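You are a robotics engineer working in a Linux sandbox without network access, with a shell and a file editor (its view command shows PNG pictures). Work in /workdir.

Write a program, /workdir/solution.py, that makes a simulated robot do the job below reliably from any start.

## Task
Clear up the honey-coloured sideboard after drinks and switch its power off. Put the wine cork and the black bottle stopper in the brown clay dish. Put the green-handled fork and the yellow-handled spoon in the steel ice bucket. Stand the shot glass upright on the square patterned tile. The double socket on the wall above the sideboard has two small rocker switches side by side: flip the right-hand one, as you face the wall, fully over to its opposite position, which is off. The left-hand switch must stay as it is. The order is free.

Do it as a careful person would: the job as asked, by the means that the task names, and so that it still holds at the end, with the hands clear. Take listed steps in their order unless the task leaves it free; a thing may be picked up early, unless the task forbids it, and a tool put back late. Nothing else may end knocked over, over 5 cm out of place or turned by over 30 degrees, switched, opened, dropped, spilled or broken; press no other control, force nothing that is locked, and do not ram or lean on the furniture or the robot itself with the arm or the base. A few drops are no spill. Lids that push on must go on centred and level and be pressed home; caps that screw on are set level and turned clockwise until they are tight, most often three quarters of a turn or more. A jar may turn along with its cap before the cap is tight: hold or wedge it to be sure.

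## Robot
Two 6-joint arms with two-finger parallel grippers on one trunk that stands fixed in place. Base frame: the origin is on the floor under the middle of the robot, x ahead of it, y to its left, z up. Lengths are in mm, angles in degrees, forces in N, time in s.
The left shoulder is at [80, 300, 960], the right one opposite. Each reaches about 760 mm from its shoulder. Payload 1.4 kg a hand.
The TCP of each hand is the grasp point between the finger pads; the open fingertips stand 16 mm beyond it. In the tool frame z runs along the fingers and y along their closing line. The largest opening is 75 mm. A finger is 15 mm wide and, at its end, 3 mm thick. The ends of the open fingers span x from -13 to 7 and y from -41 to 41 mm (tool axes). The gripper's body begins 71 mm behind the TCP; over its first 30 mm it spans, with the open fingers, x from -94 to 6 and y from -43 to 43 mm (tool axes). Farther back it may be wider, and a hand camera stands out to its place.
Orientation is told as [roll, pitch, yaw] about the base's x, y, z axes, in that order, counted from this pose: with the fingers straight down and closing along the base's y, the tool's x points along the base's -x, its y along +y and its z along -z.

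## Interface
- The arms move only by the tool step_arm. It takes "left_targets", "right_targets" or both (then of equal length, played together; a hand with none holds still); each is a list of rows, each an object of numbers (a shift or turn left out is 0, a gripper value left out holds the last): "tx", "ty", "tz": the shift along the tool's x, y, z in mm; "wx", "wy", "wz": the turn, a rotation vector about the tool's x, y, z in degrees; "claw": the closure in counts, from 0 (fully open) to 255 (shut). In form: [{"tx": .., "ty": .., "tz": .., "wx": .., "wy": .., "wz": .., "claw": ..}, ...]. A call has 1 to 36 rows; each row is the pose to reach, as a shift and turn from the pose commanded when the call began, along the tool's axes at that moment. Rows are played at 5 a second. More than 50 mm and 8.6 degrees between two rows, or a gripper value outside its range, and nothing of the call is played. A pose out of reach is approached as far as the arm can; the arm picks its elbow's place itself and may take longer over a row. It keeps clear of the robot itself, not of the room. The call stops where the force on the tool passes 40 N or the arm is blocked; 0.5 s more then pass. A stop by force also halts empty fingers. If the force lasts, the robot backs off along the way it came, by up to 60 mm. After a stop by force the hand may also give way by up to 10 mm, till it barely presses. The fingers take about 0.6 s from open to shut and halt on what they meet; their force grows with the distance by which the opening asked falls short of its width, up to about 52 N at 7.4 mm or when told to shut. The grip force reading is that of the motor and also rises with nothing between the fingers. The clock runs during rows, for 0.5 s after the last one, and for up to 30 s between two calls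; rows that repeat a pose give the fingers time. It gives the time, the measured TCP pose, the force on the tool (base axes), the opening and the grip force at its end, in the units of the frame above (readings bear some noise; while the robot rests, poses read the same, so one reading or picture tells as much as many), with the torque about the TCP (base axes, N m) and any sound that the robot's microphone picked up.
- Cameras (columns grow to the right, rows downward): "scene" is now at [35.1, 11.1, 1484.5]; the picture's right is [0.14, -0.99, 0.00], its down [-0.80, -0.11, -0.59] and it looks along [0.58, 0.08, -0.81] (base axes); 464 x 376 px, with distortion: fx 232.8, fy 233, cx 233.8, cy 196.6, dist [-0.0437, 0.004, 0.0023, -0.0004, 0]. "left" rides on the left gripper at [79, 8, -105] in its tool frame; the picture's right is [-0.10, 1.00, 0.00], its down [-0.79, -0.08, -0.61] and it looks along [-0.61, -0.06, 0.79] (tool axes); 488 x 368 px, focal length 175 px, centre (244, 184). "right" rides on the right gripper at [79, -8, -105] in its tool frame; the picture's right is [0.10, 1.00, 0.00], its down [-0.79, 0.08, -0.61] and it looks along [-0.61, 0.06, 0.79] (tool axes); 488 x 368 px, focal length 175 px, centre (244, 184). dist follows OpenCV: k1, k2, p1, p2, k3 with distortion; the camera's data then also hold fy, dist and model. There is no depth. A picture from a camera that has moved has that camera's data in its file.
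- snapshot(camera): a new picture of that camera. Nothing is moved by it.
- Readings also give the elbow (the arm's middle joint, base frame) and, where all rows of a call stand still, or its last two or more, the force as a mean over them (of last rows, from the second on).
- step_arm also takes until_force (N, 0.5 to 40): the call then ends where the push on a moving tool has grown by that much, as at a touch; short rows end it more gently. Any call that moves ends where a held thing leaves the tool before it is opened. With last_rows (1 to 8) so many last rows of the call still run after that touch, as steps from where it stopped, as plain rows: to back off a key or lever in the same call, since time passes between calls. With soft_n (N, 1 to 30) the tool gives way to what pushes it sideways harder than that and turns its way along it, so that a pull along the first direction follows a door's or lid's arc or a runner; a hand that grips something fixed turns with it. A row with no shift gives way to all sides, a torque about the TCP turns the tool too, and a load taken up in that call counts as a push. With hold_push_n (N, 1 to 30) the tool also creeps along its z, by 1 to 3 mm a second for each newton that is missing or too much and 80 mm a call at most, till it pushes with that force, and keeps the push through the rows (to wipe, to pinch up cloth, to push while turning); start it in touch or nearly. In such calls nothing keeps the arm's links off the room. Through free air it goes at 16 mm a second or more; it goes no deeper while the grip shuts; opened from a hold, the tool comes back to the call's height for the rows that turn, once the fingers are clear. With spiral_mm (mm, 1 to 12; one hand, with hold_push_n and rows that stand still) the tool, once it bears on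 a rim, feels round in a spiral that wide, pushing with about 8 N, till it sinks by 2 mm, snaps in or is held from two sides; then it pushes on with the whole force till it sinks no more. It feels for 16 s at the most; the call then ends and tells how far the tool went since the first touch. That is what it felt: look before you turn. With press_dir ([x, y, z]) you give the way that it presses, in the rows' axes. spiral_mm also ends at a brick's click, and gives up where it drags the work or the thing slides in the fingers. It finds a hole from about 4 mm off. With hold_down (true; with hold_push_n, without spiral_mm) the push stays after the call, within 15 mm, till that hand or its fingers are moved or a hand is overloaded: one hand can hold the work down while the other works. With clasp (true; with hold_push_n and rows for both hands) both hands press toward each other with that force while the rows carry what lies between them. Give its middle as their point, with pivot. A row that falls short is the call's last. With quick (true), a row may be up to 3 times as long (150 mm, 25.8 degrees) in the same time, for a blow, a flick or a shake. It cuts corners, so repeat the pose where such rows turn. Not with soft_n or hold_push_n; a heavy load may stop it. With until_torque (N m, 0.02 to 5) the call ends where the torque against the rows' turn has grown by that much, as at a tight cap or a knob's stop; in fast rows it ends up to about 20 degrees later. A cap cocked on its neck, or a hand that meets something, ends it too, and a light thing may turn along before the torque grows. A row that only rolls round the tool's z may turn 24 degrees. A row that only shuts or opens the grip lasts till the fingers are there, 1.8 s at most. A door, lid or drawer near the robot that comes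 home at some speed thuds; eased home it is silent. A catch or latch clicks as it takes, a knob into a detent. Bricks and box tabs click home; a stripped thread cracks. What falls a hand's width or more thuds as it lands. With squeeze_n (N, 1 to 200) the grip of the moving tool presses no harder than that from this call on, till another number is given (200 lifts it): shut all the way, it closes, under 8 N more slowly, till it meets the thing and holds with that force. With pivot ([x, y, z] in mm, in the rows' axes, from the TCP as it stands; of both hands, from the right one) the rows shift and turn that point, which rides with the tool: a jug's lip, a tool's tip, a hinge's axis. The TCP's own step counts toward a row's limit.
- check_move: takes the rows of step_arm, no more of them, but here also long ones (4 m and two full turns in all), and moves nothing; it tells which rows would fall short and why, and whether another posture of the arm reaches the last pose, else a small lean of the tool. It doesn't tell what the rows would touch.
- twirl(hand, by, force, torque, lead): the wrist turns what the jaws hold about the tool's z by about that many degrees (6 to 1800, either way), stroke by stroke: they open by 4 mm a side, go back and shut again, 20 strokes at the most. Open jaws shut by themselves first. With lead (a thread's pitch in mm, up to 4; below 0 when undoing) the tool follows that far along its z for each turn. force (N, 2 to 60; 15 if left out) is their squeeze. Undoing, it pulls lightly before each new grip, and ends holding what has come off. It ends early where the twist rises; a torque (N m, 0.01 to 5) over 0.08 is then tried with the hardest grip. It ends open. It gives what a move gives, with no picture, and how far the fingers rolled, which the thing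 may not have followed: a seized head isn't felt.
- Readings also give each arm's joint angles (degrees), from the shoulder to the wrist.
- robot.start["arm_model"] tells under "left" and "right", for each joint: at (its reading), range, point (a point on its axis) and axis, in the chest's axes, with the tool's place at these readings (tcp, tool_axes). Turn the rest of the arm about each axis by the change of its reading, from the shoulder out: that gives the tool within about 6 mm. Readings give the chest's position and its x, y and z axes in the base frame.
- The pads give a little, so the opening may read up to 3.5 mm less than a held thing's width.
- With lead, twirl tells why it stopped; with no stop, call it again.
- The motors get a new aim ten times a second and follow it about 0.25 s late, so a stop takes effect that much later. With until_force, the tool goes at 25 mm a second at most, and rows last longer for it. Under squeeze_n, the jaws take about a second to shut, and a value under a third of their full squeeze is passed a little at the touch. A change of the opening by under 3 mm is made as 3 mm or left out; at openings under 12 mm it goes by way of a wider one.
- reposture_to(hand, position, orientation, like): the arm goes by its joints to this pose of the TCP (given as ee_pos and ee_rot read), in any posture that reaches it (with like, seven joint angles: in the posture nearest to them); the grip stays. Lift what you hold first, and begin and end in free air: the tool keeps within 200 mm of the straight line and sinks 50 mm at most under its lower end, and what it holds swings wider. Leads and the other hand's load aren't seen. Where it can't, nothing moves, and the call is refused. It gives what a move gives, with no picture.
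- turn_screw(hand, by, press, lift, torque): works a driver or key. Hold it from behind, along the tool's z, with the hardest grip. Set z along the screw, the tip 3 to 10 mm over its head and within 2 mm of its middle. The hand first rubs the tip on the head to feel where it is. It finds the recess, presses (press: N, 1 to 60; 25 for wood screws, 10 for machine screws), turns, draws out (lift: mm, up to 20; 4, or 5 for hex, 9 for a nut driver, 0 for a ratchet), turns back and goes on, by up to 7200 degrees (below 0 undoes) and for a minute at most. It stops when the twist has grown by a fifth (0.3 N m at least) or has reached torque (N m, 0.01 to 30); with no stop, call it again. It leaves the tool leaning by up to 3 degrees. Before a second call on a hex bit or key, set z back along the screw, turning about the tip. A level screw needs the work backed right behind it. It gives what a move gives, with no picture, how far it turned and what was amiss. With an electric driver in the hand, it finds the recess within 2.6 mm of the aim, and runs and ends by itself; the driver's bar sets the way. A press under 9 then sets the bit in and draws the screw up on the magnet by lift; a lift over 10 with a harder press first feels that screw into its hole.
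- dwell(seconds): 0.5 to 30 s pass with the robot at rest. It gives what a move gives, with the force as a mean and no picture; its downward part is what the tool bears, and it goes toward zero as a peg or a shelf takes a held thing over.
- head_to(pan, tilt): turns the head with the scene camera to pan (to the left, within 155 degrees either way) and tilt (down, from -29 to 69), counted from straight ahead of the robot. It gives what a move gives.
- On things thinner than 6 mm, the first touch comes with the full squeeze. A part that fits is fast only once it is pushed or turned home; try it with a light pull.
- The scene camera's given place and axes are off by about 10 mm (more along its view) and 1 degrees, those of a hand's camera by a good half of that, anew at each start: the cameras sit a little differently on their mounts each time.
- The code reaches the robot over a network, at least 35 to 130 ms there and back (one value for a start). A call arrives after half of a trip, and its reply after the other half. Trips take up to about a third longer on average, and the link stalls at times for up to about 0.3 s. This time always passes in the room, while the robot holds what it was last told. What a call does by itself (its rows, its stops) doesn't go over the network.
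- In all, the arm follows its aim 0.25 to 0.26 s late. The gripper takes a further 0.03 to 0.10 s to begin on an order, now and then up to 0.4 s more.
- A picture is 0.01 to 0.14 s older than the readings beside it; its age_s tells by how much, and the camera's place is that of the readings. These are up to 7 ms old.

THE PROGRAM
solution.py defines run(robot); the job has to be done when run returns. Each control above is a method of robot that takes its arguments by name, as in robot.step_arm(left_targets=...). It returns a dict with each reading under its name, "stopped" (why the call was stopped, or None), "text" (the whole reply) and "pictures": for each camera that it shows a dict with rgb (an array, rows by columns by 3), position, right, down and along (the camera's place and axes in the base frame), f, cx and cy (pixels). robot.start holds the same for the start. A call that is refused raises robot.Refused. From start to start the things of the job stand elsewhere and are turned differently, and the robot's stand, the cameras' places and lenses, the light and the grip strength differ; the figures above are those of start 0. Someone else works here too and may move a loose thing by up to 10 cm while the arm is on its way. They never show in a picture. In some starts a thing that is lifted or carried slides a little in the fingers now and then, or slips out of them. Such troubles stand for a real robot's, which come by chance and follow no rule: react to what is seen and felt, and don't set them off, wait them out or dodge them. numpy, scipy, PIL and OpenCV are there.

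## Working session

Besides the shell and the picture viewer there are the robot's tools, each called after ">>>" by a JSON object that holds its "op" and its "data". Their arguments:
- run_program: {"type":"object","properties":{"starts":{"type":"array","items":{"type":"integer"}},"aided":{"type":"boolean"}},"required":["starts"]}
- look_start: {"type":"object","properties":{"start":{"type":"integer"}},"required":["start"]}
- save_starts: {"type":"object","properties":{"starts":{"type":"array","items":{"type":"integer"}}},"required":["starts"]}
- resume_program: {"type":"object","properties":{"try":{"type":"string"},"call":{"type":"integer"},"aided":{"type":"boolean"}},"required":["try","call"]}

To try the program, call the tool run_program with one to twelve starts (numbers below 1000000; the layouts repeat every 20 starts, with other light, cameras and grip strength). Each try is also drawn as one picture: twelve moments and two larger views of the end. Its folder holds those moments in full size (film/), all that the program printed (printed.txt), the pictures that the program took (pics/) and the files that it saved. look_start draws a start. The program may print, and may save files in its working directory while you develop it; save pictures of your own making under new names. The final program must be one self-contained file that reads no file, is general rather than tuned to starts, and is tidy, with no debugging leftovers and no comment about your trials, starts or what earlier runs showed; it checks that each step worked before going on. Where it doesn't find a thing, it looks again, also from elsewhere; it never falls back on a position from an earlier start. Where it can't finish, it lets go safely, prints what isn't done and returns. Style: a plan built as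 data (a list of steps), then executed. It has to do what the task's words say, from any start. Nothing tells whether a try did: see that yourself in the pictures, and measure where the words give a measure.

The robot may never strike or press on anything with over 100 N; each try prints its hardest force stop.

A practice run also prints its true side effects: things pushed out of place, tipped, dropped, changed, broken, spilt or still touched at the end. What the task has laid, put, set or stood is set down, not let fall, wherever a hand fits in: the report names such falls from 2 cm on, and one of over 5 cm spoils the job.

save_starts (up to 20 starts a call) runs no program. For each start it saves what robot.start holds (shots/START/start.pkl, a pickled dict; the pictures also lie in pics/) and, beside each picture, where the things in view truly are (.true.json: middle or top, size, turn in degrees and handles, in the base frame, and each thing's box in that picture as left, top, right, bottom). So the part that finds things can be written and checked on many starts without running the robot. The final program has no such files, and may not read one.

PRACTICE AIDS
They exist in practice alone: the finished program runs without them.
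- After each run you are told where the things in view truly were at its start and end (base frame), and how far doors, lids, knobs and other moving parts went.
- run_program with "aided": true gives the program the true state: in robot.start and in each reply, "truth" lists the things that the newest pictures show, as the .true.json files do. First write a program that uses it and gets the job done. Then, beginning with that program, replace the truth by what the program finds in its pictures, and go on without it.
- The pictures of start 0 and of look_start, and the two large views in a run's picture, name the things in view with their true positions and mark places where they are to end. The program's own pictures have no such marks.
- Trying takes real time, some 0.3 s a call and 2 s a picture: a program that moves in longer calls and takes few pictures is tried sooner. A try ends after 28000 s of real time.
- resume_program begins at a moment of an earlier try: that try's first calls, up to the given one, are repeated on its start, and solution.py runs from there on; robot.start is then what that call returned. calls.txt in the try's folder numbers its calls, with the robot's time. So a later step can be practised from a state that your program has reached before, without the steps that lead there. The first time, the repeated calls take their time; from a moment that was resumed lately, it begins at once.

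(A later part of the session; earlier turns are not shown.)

>>> {"op": "run_program", "data": {"starts": [100,101,102,103,104,105,106,107,108,109]}}

```text
start 100: the program ran to its end; ended at 426 s after 221 calls; force stops 0; side effects: none; picture: runs/014_start100/film.png
truly, at the start (base frame, mm): wine cork middle [500.0, -142.0, 774.0], turned 0.0 degrees; clay cazuela middle [640.0, -102.0, 780.0], turned 0.0 degrees; bottle stopper middle [480.0, -20.0, 783.0], turned 131.0 degrees; tapas fork middle [423.0, 53.0, 767.0], turned 88.0 degrees; ice bucket middle [638.0, 91.0, 822.0], turned 9.0 degrees; coffee spoon middle [480.0, 128.0, 767.0], turned 90.0 degrees; shot glass middle [491.0, 235.0, 791.0], turned -105.0 degrees; tile coaster middle [626.0, 269.0, 767.0], turned -10.0 degrees; fourth socket switch middle [779.0, -115.0, 1067.0], turned to 7.0 degrees (shut -7.0, open 7.0); third socket switch middle [779.0, -85.0, 1067.0], turned to -7.0 degrees (shut -7.0, open 7.0); green table protector middle [526.0, 433.0, 761.0], turned 0.0 degrees; bar drawer middle [508.0, 480.0, 623.0], slid to 0.0 (shut 0.0, open 291.0); red painted cup middle [645.0, 558.0, 813.0], turned 0.0 degrees; picnic drawer middle [508.0, 70.0, 623.0], slid to 0.0 (shut 0.0, open 291.0); ceramic globe lantern middle [575.0, 663.0, 868.0], turned 0.0 degrees
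truly, at the end (base frame, mm): wine cork middle [625.0, -80.0, 780.0], turned -30.0 degrees; clay cazuela middle [640.0, -102.0, 780.0], turned 0.0 degrees; bottle stopper middle [641.0, -127.0, 789.0], turned 117.0 degrees; tapas fork middle [643.0, 87.0, 824.0], turned 166.0 degrees; ice bucket middle [638.0, 91.0, 822.0], turned 9.0 degrees; coffee spoon middle [660.0, 101.0, 827.0], turned 159.0 degrees; shot glass middle [626.0, 269.0, 799.0], turned -90.0 degrees; tile coaster middle [626.0, 269.0, 767.0], turned -10.0 degrees; fourth socket switch middle [779.0, -115.0, 1067.0], turned to -7.0 degrees (shut -7.0, open 7.0); third socket switch middle [779.0, -85.0, 1067.0], turned to -7.0 degrees (shut -7.0, open 7.0); citronella candle middle [428.0, 703.0, 816.0], turned 0.0 degrees
truly, parts that move: fourth socket switch turns from -7 (shut) to 7 (open) degrees: 7 at the start, -7 to 7 on the way, -7 at the end; third socket switch turns from -7 (shut) to 7 (open) degrees: -7 at the start, -7 to -7 on the way, -7 at the end; bar drawer slides from 0 (shut) to 291 (open) mm: 0 at the start, 0 to 0 on the way, 0 at the end; picnic drawer slides from 0 (shut) to 291 (open) mm: 0 at the start, 0 to 0 on the way, 0 at the end; picnic cupboard bolt slides from 0 (shut) to 24 (open) mm: 0 at the start, 0 to 0 on the way, 0 at the end

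start 101: the program ran to its end; ended at 420 s after 227 calls; force stops 0; side effects: none; picture: runs/014_start101/film.png
truly, at the start (base frame, mm): wine cork middle [500.0, -120.0, 774.0], turned 0.0 degrees; clay cazuela middle [640.0, -80.0, 780.0], turned 0.0 degrees; bottle stopper middle [500.0, -30.0, 783.0], turned 0.0 degrees; tapas fork middle [460.0, 60.0, 767.0], turned 90.0 degrees; ice bucket middle [620.0, 120.0, 822.0], turned 0.0 degrees; coffee spoon middle [480.0, 150.0, 767.0], turned 90.0 degrees; shot glass middle [480.0, 240.0, 791.0], turned 0.0 degrees; tile coaster middle [600.0, 290.0, 767.0], turned 0.0 degrees; fourth socket switch middle [779.0, -215.0, 1067.0], turned to 7.0 degrees (shut -7.0, open 7.0); third socket switch middle [779.0, -185.0, 1067.0], turned to -7.0 degrees (shut -7.0, open 7.0); green table protector middle [526.0, 455.0, 761.0], turned 0.0 degrees; bar drawer middle [508.0, 380.0, 623.0], slid to 0.0 (shut 0.0, open 291.0); red painted cup middle [645.0, 580.0, 813.0], turned 0.0 degrees; picnic drawer middle [508.0, -30.0, 623.0], slid to 0.0 (shut 0.0, open 291.0); ceramic globe lantern middle [575.0, 685.0, 868.0], turned 0.0 degrees
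truly, at the end (base frame, mm): wine cork middle [641.0, -57.0, 780.0], turned 15.0 degrees; clay cazuela middle [641.0, -80.0, 780.0], turned 0.0 degrees; bottle stopper middle [643.0, -106.0, 789.0], turned -11.0 degrees; tapas fork middle [640.0, 120.0, 830.0], turned 162.0 degrees; ice bucket middle [620.0, 120.0, 822.0], turned 0.0 degrees; coffee spoon middle [625.0, 131.0, 823.0], turned -179.0 degrees; shot glass middle [599.0, 290.0, 799.0], turned 15.0 degrees; tile coaster middle [600.0, 290.0, 767.0], turned 0.0 degrees; fourth socket switch middle [779.0, -215.0, 1067.0], turned to -7.0 degrees (shut -7.0, open 7.0); third socket switch middle [779.0, -185.0, 1067.0], turned to -7.0 degrees (shut -7.0, open 7.0); citronella candle middle [428.0, 725.0, 816.0], turned 0.0 degrees
truly, parts that move: fourth socket switch turns from -7 (shut) to 7 (open) degrees: 7 at the start, -7 to 7 on the way, -7 at the end; third socket switch turns from -7 (shut) to 7 (open) degrees: -7 at the start, -7 to -7 on the way, -7 at the end; bar drawer slides from 0 (shut) to 291 (open) mm: 0 at the start, 0 to 0 on the way, 0 at the end; picnic drawer slides from 0 (shut) to 291 (open) mm: 0 at the start, 0 to 0 on the way, 0 at the end; picnic cupboard bolt slides from 0 (shut) to 24 (open) mm: 0 at the start, 0 to 0 on the way, 0 at the end; bar cupboard bolt slides from 0 (shut) to 24 (open) mm: 0 at the start, 0 to 0 on the way, 0 at the end

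start 102: the program ran to its end; ended at 439 s after 234 calls; force stops 0; side effects: none; picture: runs/014_start102/film.png
truly, at the start (base frame, mm): wine cork middle [500.0, -314.0, 774.0], turned 0.0 degrees; clay cazuela middle [640.0, -274.0, 780.0], turned 0.0 degrees; bottle stopper middle [526.0, -215.0, 783.0], turned -168.0 degrees; tapas fork middle [431.0, -112.0, 767.0], turned -82.0 degrees; ice bucket middle [627.0, -58.0, 822.0], turned -71.0 degrees; coffee spoon middle [462.0, -2.0, 767.0], turned -9.0 degrees; shot glass middle [476.0, 67.0, 791.0], turned -177.0 degrees; tile coaster middle [532.0, 203.0, 767.0], turned 92.0 degrees; fourth socket switch middle [779.0, -265.0, 1067.0], turned to 7.0 degrees (shut -7.0, open 7.0); third socket switch middle [779.0, -235.0, 1067.0], turned to -7.0 degrees (shut -7.0, open 7.0); green table protector middle [526.0, 261.0, 761.0], turned 0.0 degrees; citronella candle middle [428.0, 531.0, 816.0], turned 0.0 degrees; ceramic globe lantern middle [575.0, 491.0, 868.0], turned 0.0 degrees; red painted cup middle [645.0, 386.0, 813.0], turned 0.0 degrees; bar drawer middle [508.0, 330.0, 623.0], slid to 0.0 (shut 0.0, open 291.0); copper wine rack middle [555.0, 678.0, 945.0], turned 18.0 degrees
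truly, at the end (base frame, mm): wine cork middle [638.0, -248.0, 780.0], turned -16.0 degrees; clay cazuela middle [640.0, -274.0, 780.0], turned 0.0 degrees; bottle stopper middle [638.0, -300.0, 789.0], turned 178.0 degrees; tapas fork middle [628.0, -55.0, 824.0], turned -160.0 degrees; ice bucket middle [623.0, -59.0, 822.0], turned -70.0 degrees; shot glass middle [530.0, 202.0, 799.0], turned -147.0 degrees; tile coaster middle [532.0, 203.0, 767.0], turned 92.0 degrees; citronella candle middle [428.0, 531.0, 816.0], turned 0.0 degrees; ceramic globe lantern middle [575.0, 491.0, 868.0], turned 0.0 degrees; copper wine rack middle [555.0, 678.0, 945.0], turned 18.0 degrees; reserva wine bottle middle [532.0, 671.0, 1039.0], turned 19.0 degrees; crianza wine bottle middle [532.0, 671.0, 949.0], turned 21.0 degrees
truly, parts that move: fourth socket switch turns from -7 (shut) to 7 (open) degrees: 7 at the start, -7 to 7 on the way, -7 at the end; third socket switch turns from -7 (shut) to 7 (open) degrees: -7 at the start, -7 to -7 on the way, -7 at the end; bar drawer slides from 0 (shut) to 291 (open) mm: 0 at the start, 0 to 0 on the way, 0 at the end; picnic drawer slides from 0 (shut) to 291 (open) mm: 0 at the start, 0 to 0 on the way, 0 at the end; picnic cupboard bolt slides from 0 (shut) to 24 (open) mm: 0 at the start, 0 to 0 on the way, 0 at the end
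Setback: the spoon has moved

start 103: the program ran to its end; ended at 487 s after 255 calls; force stops 0; side effects: none; picture: runs/014_start103/film.png
truly, at the start (base frame, mm): wine cork middle [506.0, -89.0, 774.0], turned -22.0 degrees; clay cazuela middle [627.0, -109.0, 780.0], turned 87.0 degrees; bottle stopper middle [423.0, -158.0, 783.0], turned 20.0 degrees; tapas fork middle [446.0, -15.0, 767.0], turned 5.0 degrees; ice bucket middle [638.0, 66.0, 822.0], turned 84.0 degrees; coffee spoon middle [454.0, 97.0, 767.0], turned -130.0 degrees; shot glass middle [501.0, 223.0, 791.0], turned -48.0 degrees; tile coaster middle [616.0, 237.0, 767.0], turned 94.0 degrees; fourth socket switch middle [779.0, -315.0, 1067.0], turned to 7.0 degrees (shut -7.0, open 7.0); third socket switch middle [779.0, -285.0, 1067.0], turned to -7.0 degrees (shut -7.0, open 7.0); green table protector middle [526.0, 417.0, 761.0], turned 0.0 degrees; bar drawer middle [508.0, 280.0, 623.0], slid to 0.0 (shut 0.0, open 291.0); picnic drawer middle [508.0, -130.0, 623.0], slid to 0.0 (shut 0.0, open 291.0); red painted cup middle [645.0, 542.0, 813.0], turned 0.0 degrees; ceramic globe lantern middle [575.0, 647.0, 868.0], turned 0.0 degrees; citronella candle middle [428.0, 687.0, 816.0], turned 0.0 degrees
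truly, at the end (base frame, mm): wine cork middle [626.0, -85.0, 780.0], turned 59.0 degrees; clay cazuela middle [627.0, -109.0, 780.0], turned 87.0 degrees; bottle stopper middle [626.0, -135.0, 789.0], turned 20.0 degrees; tapas fork middle [649.0, 59.0, 828.0], turned 161.0 degrees; ice bucket middle [638.0, 66.0, 822.0], turned 84.0 degrees; coffee spoon middle [637.0, 64.0, 824.0], turned 162.0 degrees; shot glass middle [612.0, 238.0, 799.0], turned -33.0 degrees; tile coaster middle [616.0, 237.0, 767.0], turned 94.0 degrees; fourth socket switch middle [779.0, -315.0, 1067.0], turned to -7.0 degrees (shut -7.0, open 7.0); third socket switch middle [779.0, -285.0, 1067.0], turned to -7.0 degrees (shut -7.0, open 7.0); citronella candle middle [428.0, 687.0, 816.0], turned 0.0 degrees
truly, parts that move: fourth socket switch turns from -7 (shut) to 7 (open) degrees: 7 at the start, -7 to 7 on the way, -7 at the end; third socket switch turns from -7 (shut) to 7 (open) degrees: -7 at the start, -7 to -7 on the way, -7 at the end; bar drawer slides from 0 (shut) to 291 (open) mm: 0 at the start, 0 to 0 on the way, 0 at the end; picnic drawer slides from 0 (shut) to 291 (open) mm: 0 at the start, 0 to 0 on the way, 0 at the end; picnic cupboard bolt slides from 0 (shut) to 24 (open) mm: 0 at the start, 0 to 0 on the way, 0 at the end; bar cupboard bolt slides from 0 (shut) to 24 (open) mm: 0 at the start, 0 to 0 on the way, 0 at the end

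start 104: the program ran to its end; ended at 424 s after 220 calls; force stops 0; side effects: none; picture: runs/014_start104/film.png
truly, at the start (base frame, mm): wine cork middle [435.0, -136.0, 774.0], turned -38.0 degrees; clay cazuela middle [579.0, -117.0, 780.0], turned -92.0 degrees; bottle stopper middle [374.0, -136.0, 783.0], turned 158.0 degrees; tapas fork middle [365.0, -41.0, 767.0], turned -176.0 degrees; ice bucket middle [570.0, 28.0, 822.0], turned 0.0 degrees; coffee spoon middle [421.0, 119.0, 767.0], turned 74.0 degrees; shot glass middle [391.0, 229.0, 791.0], turned -131.0 degrees; tile coaster middle [581.0, 163.0, 767.0], turned -116.0 degrees; fourth socket switch middle [729.0, -265.0, 1067.0], turned to 7.0 degrees (shut -7.0, open 7.0); third socket switch middle [729.0, -235.0, 1067.0], turned to -7.0 degrees (shut -7.0, open 7.0); green table protector middle [476.0, 363.0, 761.0], turned 0.0 degrees; bar drawer middle [458.0, 330.0, 623.0], slid to 0.0 (shut 0.0, open 291.0); red painted cup middle [595.0, 488.0, 813.0], turned 0.0 degrees; ceramic globe lantern middle [525.0, 593.0, 868.0], turned 0.0 degrees; picnic drawer middle [458.0, -80.0, 623.0], slid to 0.0 (shut 0.0, open 291.0)
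truly, at the end (base frame, mm): wine cork middle [580.0, -94.0, 780.0], turned 75.0 degrees; clay cazuela middle [579.0, -117.0, 780.0], turned -92.0 degrees; bottle stopper middle [579.0, -142.0, 789.0], turned 157.0 degrees; tapas fork middle [584.0, 32.0, 828.0], turned -161.0 degrees; ice bucket middle [570.0, 28.0, 822.0], turned 0.0 degrees; coffee spoon middle [569.0, 18.0, 822.0], turned 145.0 degrees; shot glass middle [580.0, 166.0, 799.0], turned -159.0 degrees; tile coaster middle [581.0, 163.0, 767.0], turned -116.0 degrees; fourth socket switch middle [729.0, -265.0, 1067.0], turned to -7.0 degrees (shut -7.0, open 7.0); third socket switch middle [729.0, -235.0, 1067.0], turned to -7.0 degrees (shut -7.0, open 7.0); citronella candle middle [378.0, 633.0, 816.0], turned 0.0 degrees; ceramic globe lantern middle [525.0, 593.0, 868.0], turned 0.0 degrees; green table protector middle [476.0, 363.0, 761.0], turned 0.0 degrees; copper wine rack middle [505.0, 780.0, 945.0], turned 18.0 degrees
truly, parts that move: fourth socket switch turns from -7 (shut) to 7 (open) degrees: 7 at the start, -7 to 7 on the way, -7 at the end; third socket switch turns from -7 (shut) to 7 (open) degrees: -7 at the start, -7 to -7 on the way, -7 at the end; bar drawer slides from 0 (shut) to 291 (open) mm: 0 at the start, 0 to 0 on the way, 0 at the end; picnic drawer slides from 0 (shut) to 291 (open) mm: 0 at the start, 0 to 0 on the way, 0 at the end; picnic cupboard bolt slides from 0 (shut) to 24 (open) mm: 0 at the start, 0 to 0 on the way, 0 at the end; bar cupboard bolt slides from 0 (shut) to 24 (open) mm: 0 at the start, 0 to 0 on the way, 0 at the end

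start 105: the program ran to its end; ended at 439 s after 241 calls; force stops 1, the hardest at 49 N; side effects: none; picture: runs/014_start105/film.png
truly, at the start (base frame, mm): wine cork middle [517.0, -139.0, 774.0], turned 122.0 degrees; clay cazuela middle [640.0, -130.0, 780.0], turned 0.0 degrees; bottle stopper middle [523.0, -62.0, 783.0], turned 54.0 degrees; tapas fork middle [460.0, 10.0, 767.0], turned 90.0 degrees; ice bucket middle [583.0, 89.0, 822.0], turned -88.0 degrees; coffee spoon middle [480.0, 100.0, 767.0], turned 90.0 degrees; shot glass middle [494.0, 289.0, 791.0], turned 118.0 degrees; tile coaster middle [632.0, 271.0, 767.0], turned -68.0 degrees; green table protector middle [526.0, 405.0, 761.0], turned 0.0 degrees; bar drawer middle [558.0, 330.0, 623.0], slid to 0.0 (shut 0.0, open 291.0); red painted cup middle [645.0, 530.0, 813.0], turned 0.0 degrees; picnic drawer middle [558.0, -80.0, 623.0], slid to 0.0 (shut 0.0, open 291.0); ceramic globe lantern middle [575.0, 635.0, 868.0], turned 0.0 degrees
truly, at the end (base frame, mm): wine cork middle [622.0, -148.0, 780.0], turned -165.0 degrees; clay cazuela middle [640.0, -130.0, 780.0], turned 0.0 degrees; bottle stopper middle [638.0, -105.0, 789.0], turned 53.0 degrees; tapas fork middle [595.0, 80.0, 828.0], turned 171.0 degrees; ice bucket middle [583.0, 89.0, 822.0], turned -88.0 degrees; coffee spoon middle [588.0, 96.0, 825.0], turned 151.0 degrees; shot glass middle [628.0, 270.0, 799.0], turned 117.0 degrees; tile coaster middle [632.0, 271.0, 767.0], turned -68.0 degrees; citronella candle middle [428.0, 675.0, 816.0], turned 0.0 degrees
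truly, parts that move: bar drawer slides from 0 (shut) to 291 (open) mm: 0 at the start, 0 to 0 on the way, 0 at the end; picnic drawer slides from 0 (shut) to 291 (open) mm: 0 at the start, 0 to 0 on the way, 0 at the end; third socket switch turns from -7 (shut) to 7 (open) degrees: -7 at the start, -7 to -7 on the way, -7 at the end; fourth socket switch turns from -7 (shut) to 7 (open) degrees: 7 at the start, -7 to 7 on the way, -7 at the end; picnic cupboard bolt slides from 0 (shut) to 24 (open) mm: 0 at the start, 0 to 0 on the way, 0 at the end; bar cupboard bolt slides from 0 (shut) to 24 (open) mm: 0 at the start, 0 to 0 on the way, 0 at the end
Setback: the right arm stopped: stopped in row 3 (right hand): the force on the tool passed its limit at 49 N (the readings are from after the stop); the commanded pose is now the measured one

start 106: the program ran to its end; ended at 521 s after 270 calls; force stops 0; side effects: none; picture: runs/014_start106/film.png
truly, at the start (base frame, mm): wine cork middle [411.0, -260.0, 774.0], turned 155.0 degrees; clay cazuela middle [631.0, -273.0, 780.0], turned 168.0 degrees; bottle stopper middle [481.0, -277.0, 783.0], turned -29.0 degrees; tapas fork middle [463.0, -143.0, 767.0], turned 34.0 degrees; ice bucket middle [637.0, -62.0, 822.0], turned 164.0 degrees; coffee spoon middle [463.0, -56.0, 767.0], turned -170.0 degrees; shot glass middle [493.0, 102.0, 791.0], turned -8.0 degrees; tile coaster middle [612.0, 95.0, 767.0], turned 158.0 degrees; fourth socket switch middle [779.0, -315.0, 1067.0], turned to 7.0 degrees (shut -7.0, open 7.0); third socket switch middle [779.0, -285.0, 1067.0], turned to -7.0 degrees (shut -7.0, open 7.0); green table protector middle [526.0, 219.0, 761.0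], turned 0.0 degrees; citronella candle middle [428.0, 489.0, 816.0], turned 0.0 degrees; ceramic globe lantern middle [575.0, 449.0, 868.0], turned 0.0 degrees; red painted cup middle [645.0, 344.0, 813.0], turned 0.0 degrees; bar drawer middle [508.0, 280.0, 623.0], slid to 0.0 (shut 0.0, open 291.0); picnic drawer middle [508.0, -130.0, 623.0], slid to 0.0 (shut 0.0, open 291.0)
truly, at the end (base frame, mm): wine cork middle [630.0, -248.0, 780.0], turned -180.0 degrees; clay cazuela middle [631.0, -273.0, 780.0], turned 168.0 degrees; bottle stopper middle [627.0, -299.0, 789.0], turned -30.0 degrees; tapas fork middle [646.0, -52.0, 828.0], turned -154.0 degrees; ice bucket middle [637.0, -62.0, 822.0], turned 164.0 degrees; coffee spoon middle [635.0, -62.0, 824.0], turned -142.0 degrees; shot glass middle [612.0, 98.0, 799.0], turned 6.0 degrees; tile coaster middle [612.0, 95.0, 767.0], turned 158.0 degrees; fourth socket switch middle [779.0, -315.0, 1067.0], turned to -7.0 degrees (shut -7.0, open 7.0); third socket switch middle [779.0, -285.0, 1067.0], turned to -7.0 degrees (shut -7.0, open 7.0); citronella candle middle [428.0, 489.0, 816.0], turned 0.0 degrees; copper wine rack middle [555.0, 636.0, 945.0], turned 18.0 degrees
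truly, parts that move: fourth socket switch turns from -7 (shut) to 7 (open) degrees: 7 at the start, -7 to 7 on the way, -7 at the end; third socket switch turns from -7 (shut) to 7 (open) degrees: -7 at the start, -7 to -7 on the way, -7 at the end; bar drawer slides from 0 (shut) to 291 (open) mm: 0 at the start, 0 to 0 on the way, 0 at the end; picnic drawer slides from 0 (shut) to 291 (open) mm: 0 at the start, 0 to 0 on the way, 0 at the end; picnic cupboard bolt slides from 0 (shut) to 24 (open) mm: 0 at the start, 0 to 0 on the way, 0 at the end

start 107: the program ran to its end; ended at 401 s after 221 calls; force stops 0; side effects: none; picture: runs/014_start107/film.png
truly, at the start (base frame, mm): wine cork middle [361.0, 229.0, 774.0], turned 170.0 degrees; clay cazuela middle [574.0, 274.0, 780.0], turned -98.0 degrees; bottle stopper middle [419.0, 208.0, 783.0], turned -168.0 degrees; tapas fork middle [365.0, 342.0, 767.0], turned -111.0 degrees; ice bucket middle [570.0, 432.0, 822.0], turned 0.0 degrees; coffee spoon middle [430.0, 462.0, 767.0], turned 90.0 degrees; shot glass middle [359.0, 512.0, 791.0], turned -36.0 degrees; tile coaster middle [545.0, 566.0, 767.0], turned -64.0 degrees; fourth socket switch middle [729.0, 35.0, 1067.0], turned to 7.0 degrees (shut -7.0, open 7.0); third socket switch middle [729.0, 65.0, 1067.0], turned to -7.0 degrees (shut -7.0, open 7.0); picnic drawer middle [458.0, 220.0, 623.0], slid to 0.0 (shut 0.0, open 291.0); bar drawer middle [458.0, 630.0, 623.0], slid to 0.0 (shut 0.0, open 291.0)
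truly, at the end (base frame, mm): wine cork middle [572.0, 301.0, 780.0], turned 179.0 degrees; clay cazuela middle [574.0, 274.0, 780.0], turned -98.0 degrees; bottle stopper middle [574.0, 250.0, 789.0], turned -167.0 degrees; tapas fork middle [578.0, 429.0, 825.0], turned -162.0 degrees; ice bucket middle [570.0, 432.0, 822.0], turned 0.0 degrees; coffee spoon middle [584.0, 457.0, 829.0], turned -155.0 degrees; shot glass middle [542.0, 566.0, 799.0], turned -51.0 degrees; tile coaster middle [545.0, 566.0, 767.0], turned -64.0 degrees; fourth socket switch middle [729.0, 35.0, 1067.0], turned to -7.0 degrees (shut -7.0, open 7.0); third socket switch middle [729.0, 65.0, 1067.0], turned to -7.0 degrees (shut -7.0, open 7.0)
truly, parts that move: fourth socket switch turns from -7 (shut) to 7 (open) degrees: 7 at the start, -7 to 7 on the way, -7 at the end; third socket switch turns from -7 (shut) to 7 (open) degrees: -7 at the start, -7 to -7 on the way, -7 at the end; picnic drawer slides from 0 (shut) to 291 (open) mm: 0 at the start, 0 to 0 on the way, 0 at the end; bar drawer slides from 0 (shut) to 291 (open) mm: 0 at the start, 0 to 0 on the way, 0 at the end; picnic cupboard bolt slides from 0 (shut) to 24 (open) mm: 0 at the start, 0 to 0 on the way, 0 at the end; bar cupboard bolt slides from 0 (shut) to 24 (open) mm: 0 at the start, 0 to 0 on the way, 0 at the end

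start 108: the program ran to its end; ended at 411 s after 207 calls; force stops 0; side effects: none; picture: runs/014_start108/film.png
truly, at the start (base frame, mm): wine cork middle [550.0, -70.0, 774.0], turned 0.0 degrees; clay cazuela middle [690.0, -30.0, 780.0], turned 0.0 degrees; bottle stopper middle [550.0, 20.0, 783.0], turned 0.0 degrees; tapas fork middle [510.0, 110.0, 767.0], turned 90.0 degrees; ice bucket middle [670.0, 170.0, 822.0], turned 0.0 degrees; coffee spoon middle [530.0, 200.0, 767.0], turned 90.0 degrees; shot glass middle [530.0, 290.0, 791.0], turned 0.0 degrees; tile coaster middle [650.0, 340.0, 767.0], turned 0.0 degrees; fourth socket switch middle [829.0, -165.0, 1067.0], turned to 7.0 degrees (shut -7.0, open 7.0); third socket switch middle [829.0, -135.0, 1067.0], turned to -7.0 degrees (shut -7.0, open 7.0); green table protector middle [576.0, 505.0, 761.0], turned 0.0 degrees; bar drawer middle [558.0, 430.0, 623.0], slid to 0.0 (shut 0.0, open 291.0); picnic drawer middle [558.0, 20.0, 623.0], slid to 0.0 (shut 0.0, open 291.0)
truly, at the end (base frame, mm): wine cork middle [671.0, -10.0, 780.0], turned -1.0 degrees; clay cazuela middle [692.0, -30.0, 780.0], turned -1.0 degrees; bottle stopper middle [695.0, -55.0, 789.0], turned -1.0 degrees; tapas fork middle [682.0, 166.0, 828.0], turned 162.0 degrees; ice bucket middle [670.0, 170.0, 822.0], turned 0.0 degrees; coffee spoon middle [674.0, 181.0, 824.0], turned 179.0 degrees; shot glass middle [651.0, 340.0, 799.0], turned 0.0 degrees; tile coaster middle [650.0, 340.0, 767.0], turned 0.0 degrees; fourth socket switch middle [829.0, -165.0, 1067.0], turned to 7.0 degrees (shut -7.0, open 7.0); third socket switch middle [829.0, -135.0, 1067.0], turned to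 -7.0 degrees (shut -7.0, open 7.0)
truly, parts that move: fourth socket switch turns from -7 (shut) to 7 (open) degrees: 7 at the start, 7 to 7 on the way, 7 at the end; third socket switch turns from -7 (shut) to 7 (open) degrees: -7 at the start, -7 to -7 on the way, -7 at the end; bar drawer slides from 0 (shut) to 291 (open) mm: 0 at the start, 0 to 0 on the way, 0 at the end; picnic drawer slides from 0 (shut) to 291 (open) mm: 0 at the start, 0 to 0 on the way, 0 at the end; picnic cupboard bolt slides from 0 (shut) to 24 (open) mm: 0 at the start, 0 to 0 on the way, 0 at the end; bar cupboard bolt slides from 0 (shut) to 24 (open) mm: 0 at the start, 0 to 0 on the way, 0 at the end
Setback: the switch is out of reach
Setback: the switch is out of reach
Setback: the switch is out of reach
Setback: the switch is out of reach
Setback: the switch is out of reach
Setback: the switch is out of reach
Setback: the switch is out of reach
Setback: the switch is out of reach
Setback: the switch is out of reach
Not done: flip the right-hand switch

start 109: the program ran to its end; ended at 502 s after 261 calls; force stops 0; side effects: none; picture: runs/014_start109/film.png
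truly, at the start (base frame, mm): wine cork middle [500.0, -220.0, 774.0], turned 0.0 degrees; clay cazuela middle [640.0, -180.0, 780.0], turned 0.0 degrees; bottle stopper middle [500.0, -130.0, 783.0], turned 0.0 degrees; tapas fork middle [460.0, -40.0, 767.0], turned 90.0 degrees; ice bucket middle [620.0, 20.0, 822.0], turned 0.0 degrees; coffee spoon middle [480.0, 50.0, 767.0], turned 90.0 degrees; shot glass middle [480.0, 140.0, 791.0], turned 0.0 degrees; tile coaster middle [600.0, 190.0, 767.0], turned 0.0 degrees; fourth socket switch middle [779.0, -315.0, 1067.0], turned to 7.0 degrees (shut -7.0, open 7.0); third socket switch middle [779.0, -285.0, 1067.0], turned to -7.0 degrees (shut -7.0, open 7.0); green table protector middle [526.0, 355.0, 761.0], turned 0.0 degrees; bar drawer middle [508.0, 280.0, 623.0], slid to 0.0 (shut 0.0, open 291.0); red painted cup middle [645.0, 480.0, 813.0], turned 0.0 degrees; picnic drawer middle [508.0, -130.0, 623.0], slid to 0.0 (shut 0.0, open 291.0); citronella candle middle [428.0, 625.0, 816.0], turned 0.0 degrees; ceramic globe lantern middle [575.0, 585.0, 868.0], turned 0.0 degrees
truly, at the end (base frame, mm): wine cork middle [643.0, -155.0, 780.0], turned 58.0 degrees; clay cazuela middle [645.0, -179.0, 780.0], turned 0.0 degrees; bottle stopper middle [642.0, -204.0, 789.0], turned -2.0 degrees; tapas fork middle [622.0, 19.0, 824.0], turned -163.0 degrees; ice bucket middle [617.0, 19.0, 822.0], turned -1.0 degrees; coffee spoon middle [611.0, 25.0, 828.0], turned 137.0 degrees; shot glass middle [601.0, 191.0, 799.0], turned 0.0 degrees; tile coaster middle [600.0, 190.0, 767.0], turned 0.0 degrees; fourth socket switch middle [779.0, -315.0, 1067.0], turned to -7.0 degrees (shut -7.0, open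 7.0); third socket switch middle [779.0, -285.0, 1067.0], turned to -7.0 degrees (shut -7.0, open 7.0); citronella candle middle [428.0, 625.0, 816.0], turned 0.0 degrees
truly, parts that move: fourth socket switch turns from -7 (shut) to 7 (open) degrees: 7 at the start, -7 to 7 on the way, -7 at the end; third socket switch turns from -7 (shut) to 7 (open) degrees: -7 at the start, -7 to -7 on the way, -7 at the end; bar drawer slides from 0 (shut) to 291 (open) mm: 0 at the start, 0 to 0 on the way, 0 at the end; picnic drawer slides from 0 (shut) to 291 (open) mm: 0 at the start, 0 to 0 on the way, 0 at the end; picnic cupboard bolt slides from 0 (shut) to 24 (open) mm: 0 at the start, 0 to 0 on the way, 0 at the end; bar cupboard bolt slides from 0 (shut) to 24 (open) mm: 0 at the start, 0 to 0 on the way, 0 at the end
```

```bash
cd /workdir; ls runs/014_start102 runs/014_start108; ls runs/014_start102/pics | wc -l; ls runs/014_start102/pics | tail -8; tail -5 runs/014_start108/calls.txt; ls runs/014_start108/film
```

```text
runs/014_start102:
calls.txt
film
film.png
pics
printed.txt
solution.py

runs/014_start108:
calls.txt
film
film.png
pics
printed.txt
solution.py
120
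255_right.json
255_right.png
257_right.json
257_right.png
265_right.json
265_right.png
268_scene.json
268_scene.png
203 402.0 s snapshot
204 404.1 s snapshot
205 406.3 s snapshot
206 408.5 s snapshot
207 410.8 s snapshot
00_0s.png
01_19s.png
02_56s.png
03_84s.png
04_124s.png
05_172s.png
06_231s.png
07_315s.png
08_393s.png
09_400s.png
10_406s.png
11_411s.png
```

View /workdir/runs/014_start102/film.png

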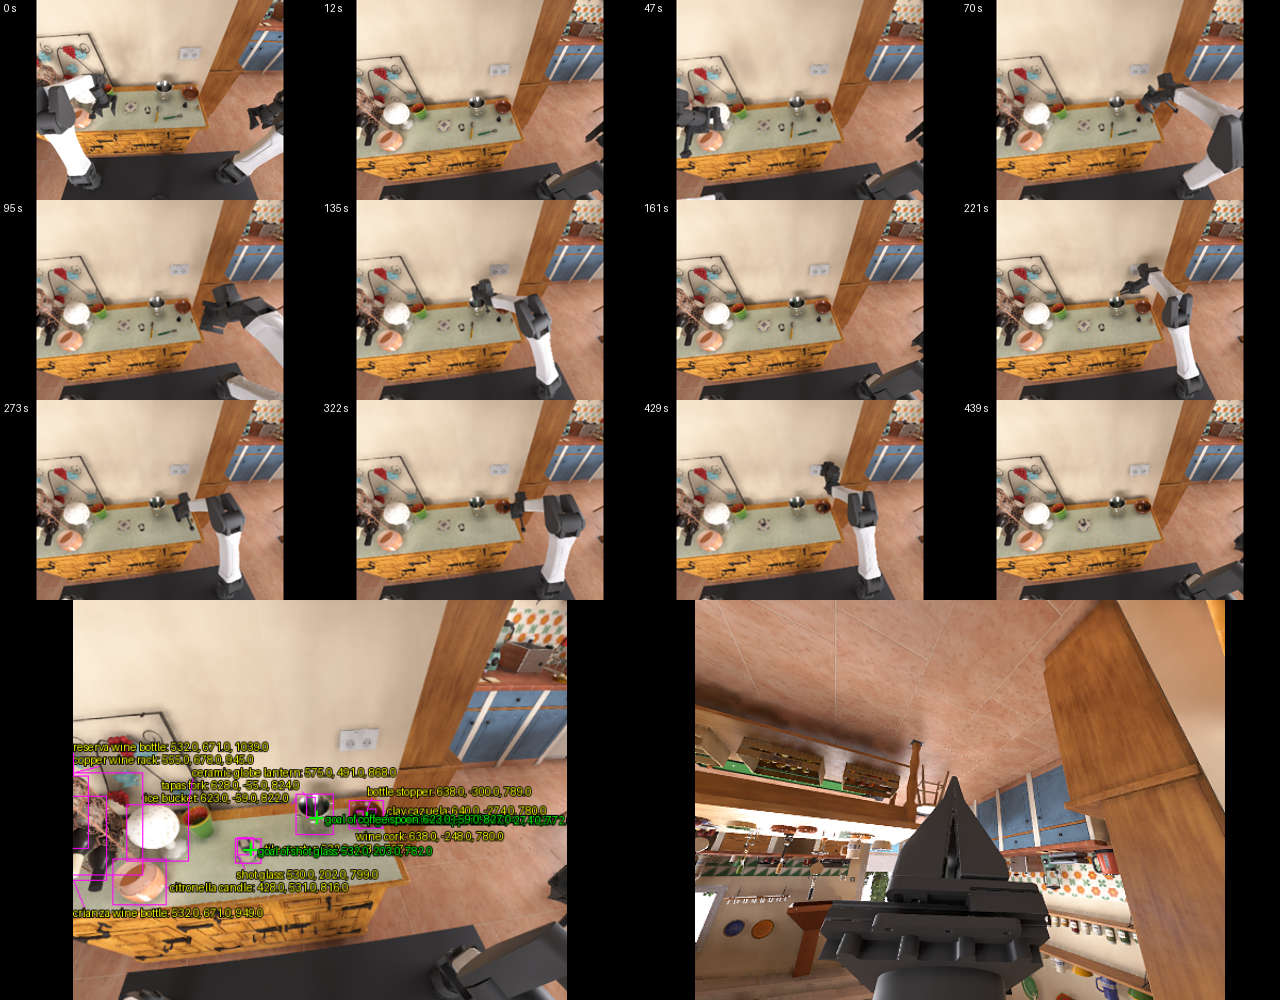

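```bash
cd /workdir; ls runs/014_start102/ runs/014_start102/pics | tail -80; cat runs/014_start102/printed.txt; tail -40 runs/014_start102/calls.txt | cut -c1-150
```

```text
046_right.json
046_right.png
048_right.json
048_right.png
051_right.json
051_right.png
053_right.json
053_right.png
056_scene.json
056_scene.png
060_right.json
060_right.png
063_right.json
063_right.png
070_right.json
070_right.png
080_scene.json
080_scene.png
099_right.json
099_right.png
103_scene.json
103_scene.png
107_left.json
107_left.png
113_left.json
113_left.png
120_scene.json
120_scene.png
123_right.json
123_right.png
126_right.json
126_right.png
136_scene.json
136_scene.png
156_right.json
156_right.png
159_scene.json
159_scene.png
161_right.json
161_right.png
164_right.json
164_right.png
170_right.json
170_right.png
183_right.json
183_right.png
187_scene.json
187_scene.png
189_right.json
189_right.png
192_right.json
192_right.png
198_right.json
198_right.png
211_right.json
211_right.png
214_scene.json
214_scene.png
217_left.json
217_left.png
225_left.json
225_left.png
233_left.json
233_left.png
246_left.json
246_left.png
248_scene.json
248_scene.png
251_right.json
251_right.png
253_right.json
253_right.png
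255_right.json
255_right.png
257_right.json
257_right.png
265_right.json
265_right.png
268_scene.json
268_scene.png
Setback: the spoon has moved
195 374.0 s step_arm
196 375.1 s step_arm
197 376.5 s step_arm
198 378.8 s step_arm
199 380.6 s step_arm
200 383.4 s step_arm
201 383.4 s snapshot
202 384.8 s step_arm
203 385.9 s step_arm
204 387.1 s step_arm
205 388.3 s step_arm
206 389.4 s step_arm
207 390.6 s step_arm
208 391.7 s step_arm
209 392.9 s step_arm
210 394.2 s step_arm
211 396.4 s step_arm
212 400.5 s step_arm
213 400.5 s snapshot
214 406.6 s step_arm
215 406.9 s snapshot
216 412.7 s step_arm
217 415.9 s step_arm
218 415.9 s snapshot
219 417.6 s step_arm
220 417.7 s snapshot
221 419.4 s step_arm
222 419.6 s snapshot
223 421.1 s step_arm
224 421.2 s snapshot
225 423.0 s step_arm
226 425.2 s step_arm
227 426.5 s step_arm
228 427.9 s step_arm
229 429.3 s step_arm
230 431.6 s step_arm
231 431.7 s snapshot
232 435.4 s step_arm
233 438.5 s step_arm
234 438.6 s snapshot
```

```bash
cd /workdir; wc -l src/*.py; cat build.sh
```

```text
  334 src/10_base.py
  151 src/20_kin.py
  123 src/25_things.py
  320 src/30_see.py
   51 src/35_socket.py
  139 src/40_arm.py
  257 src/50_plan.py
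  333 src/60_job.py
  172 src/70_steps.py
 1880 total
#!/bin/bash
# build.sh final | dev | stub
cd /workdir
case $1 in
 final) cat src/*.py > solution.py;;
 dev) cat src/*.py dev/hooks.py > solution.py;;
 stub) cat src/10* src/20* src/25* src/40* src/50* src/60* dev/stub_see.py src/70* dev/hooks.py > solution.py;;
esac
python3 -m py_compile solution.py && wc -l solution.py
```

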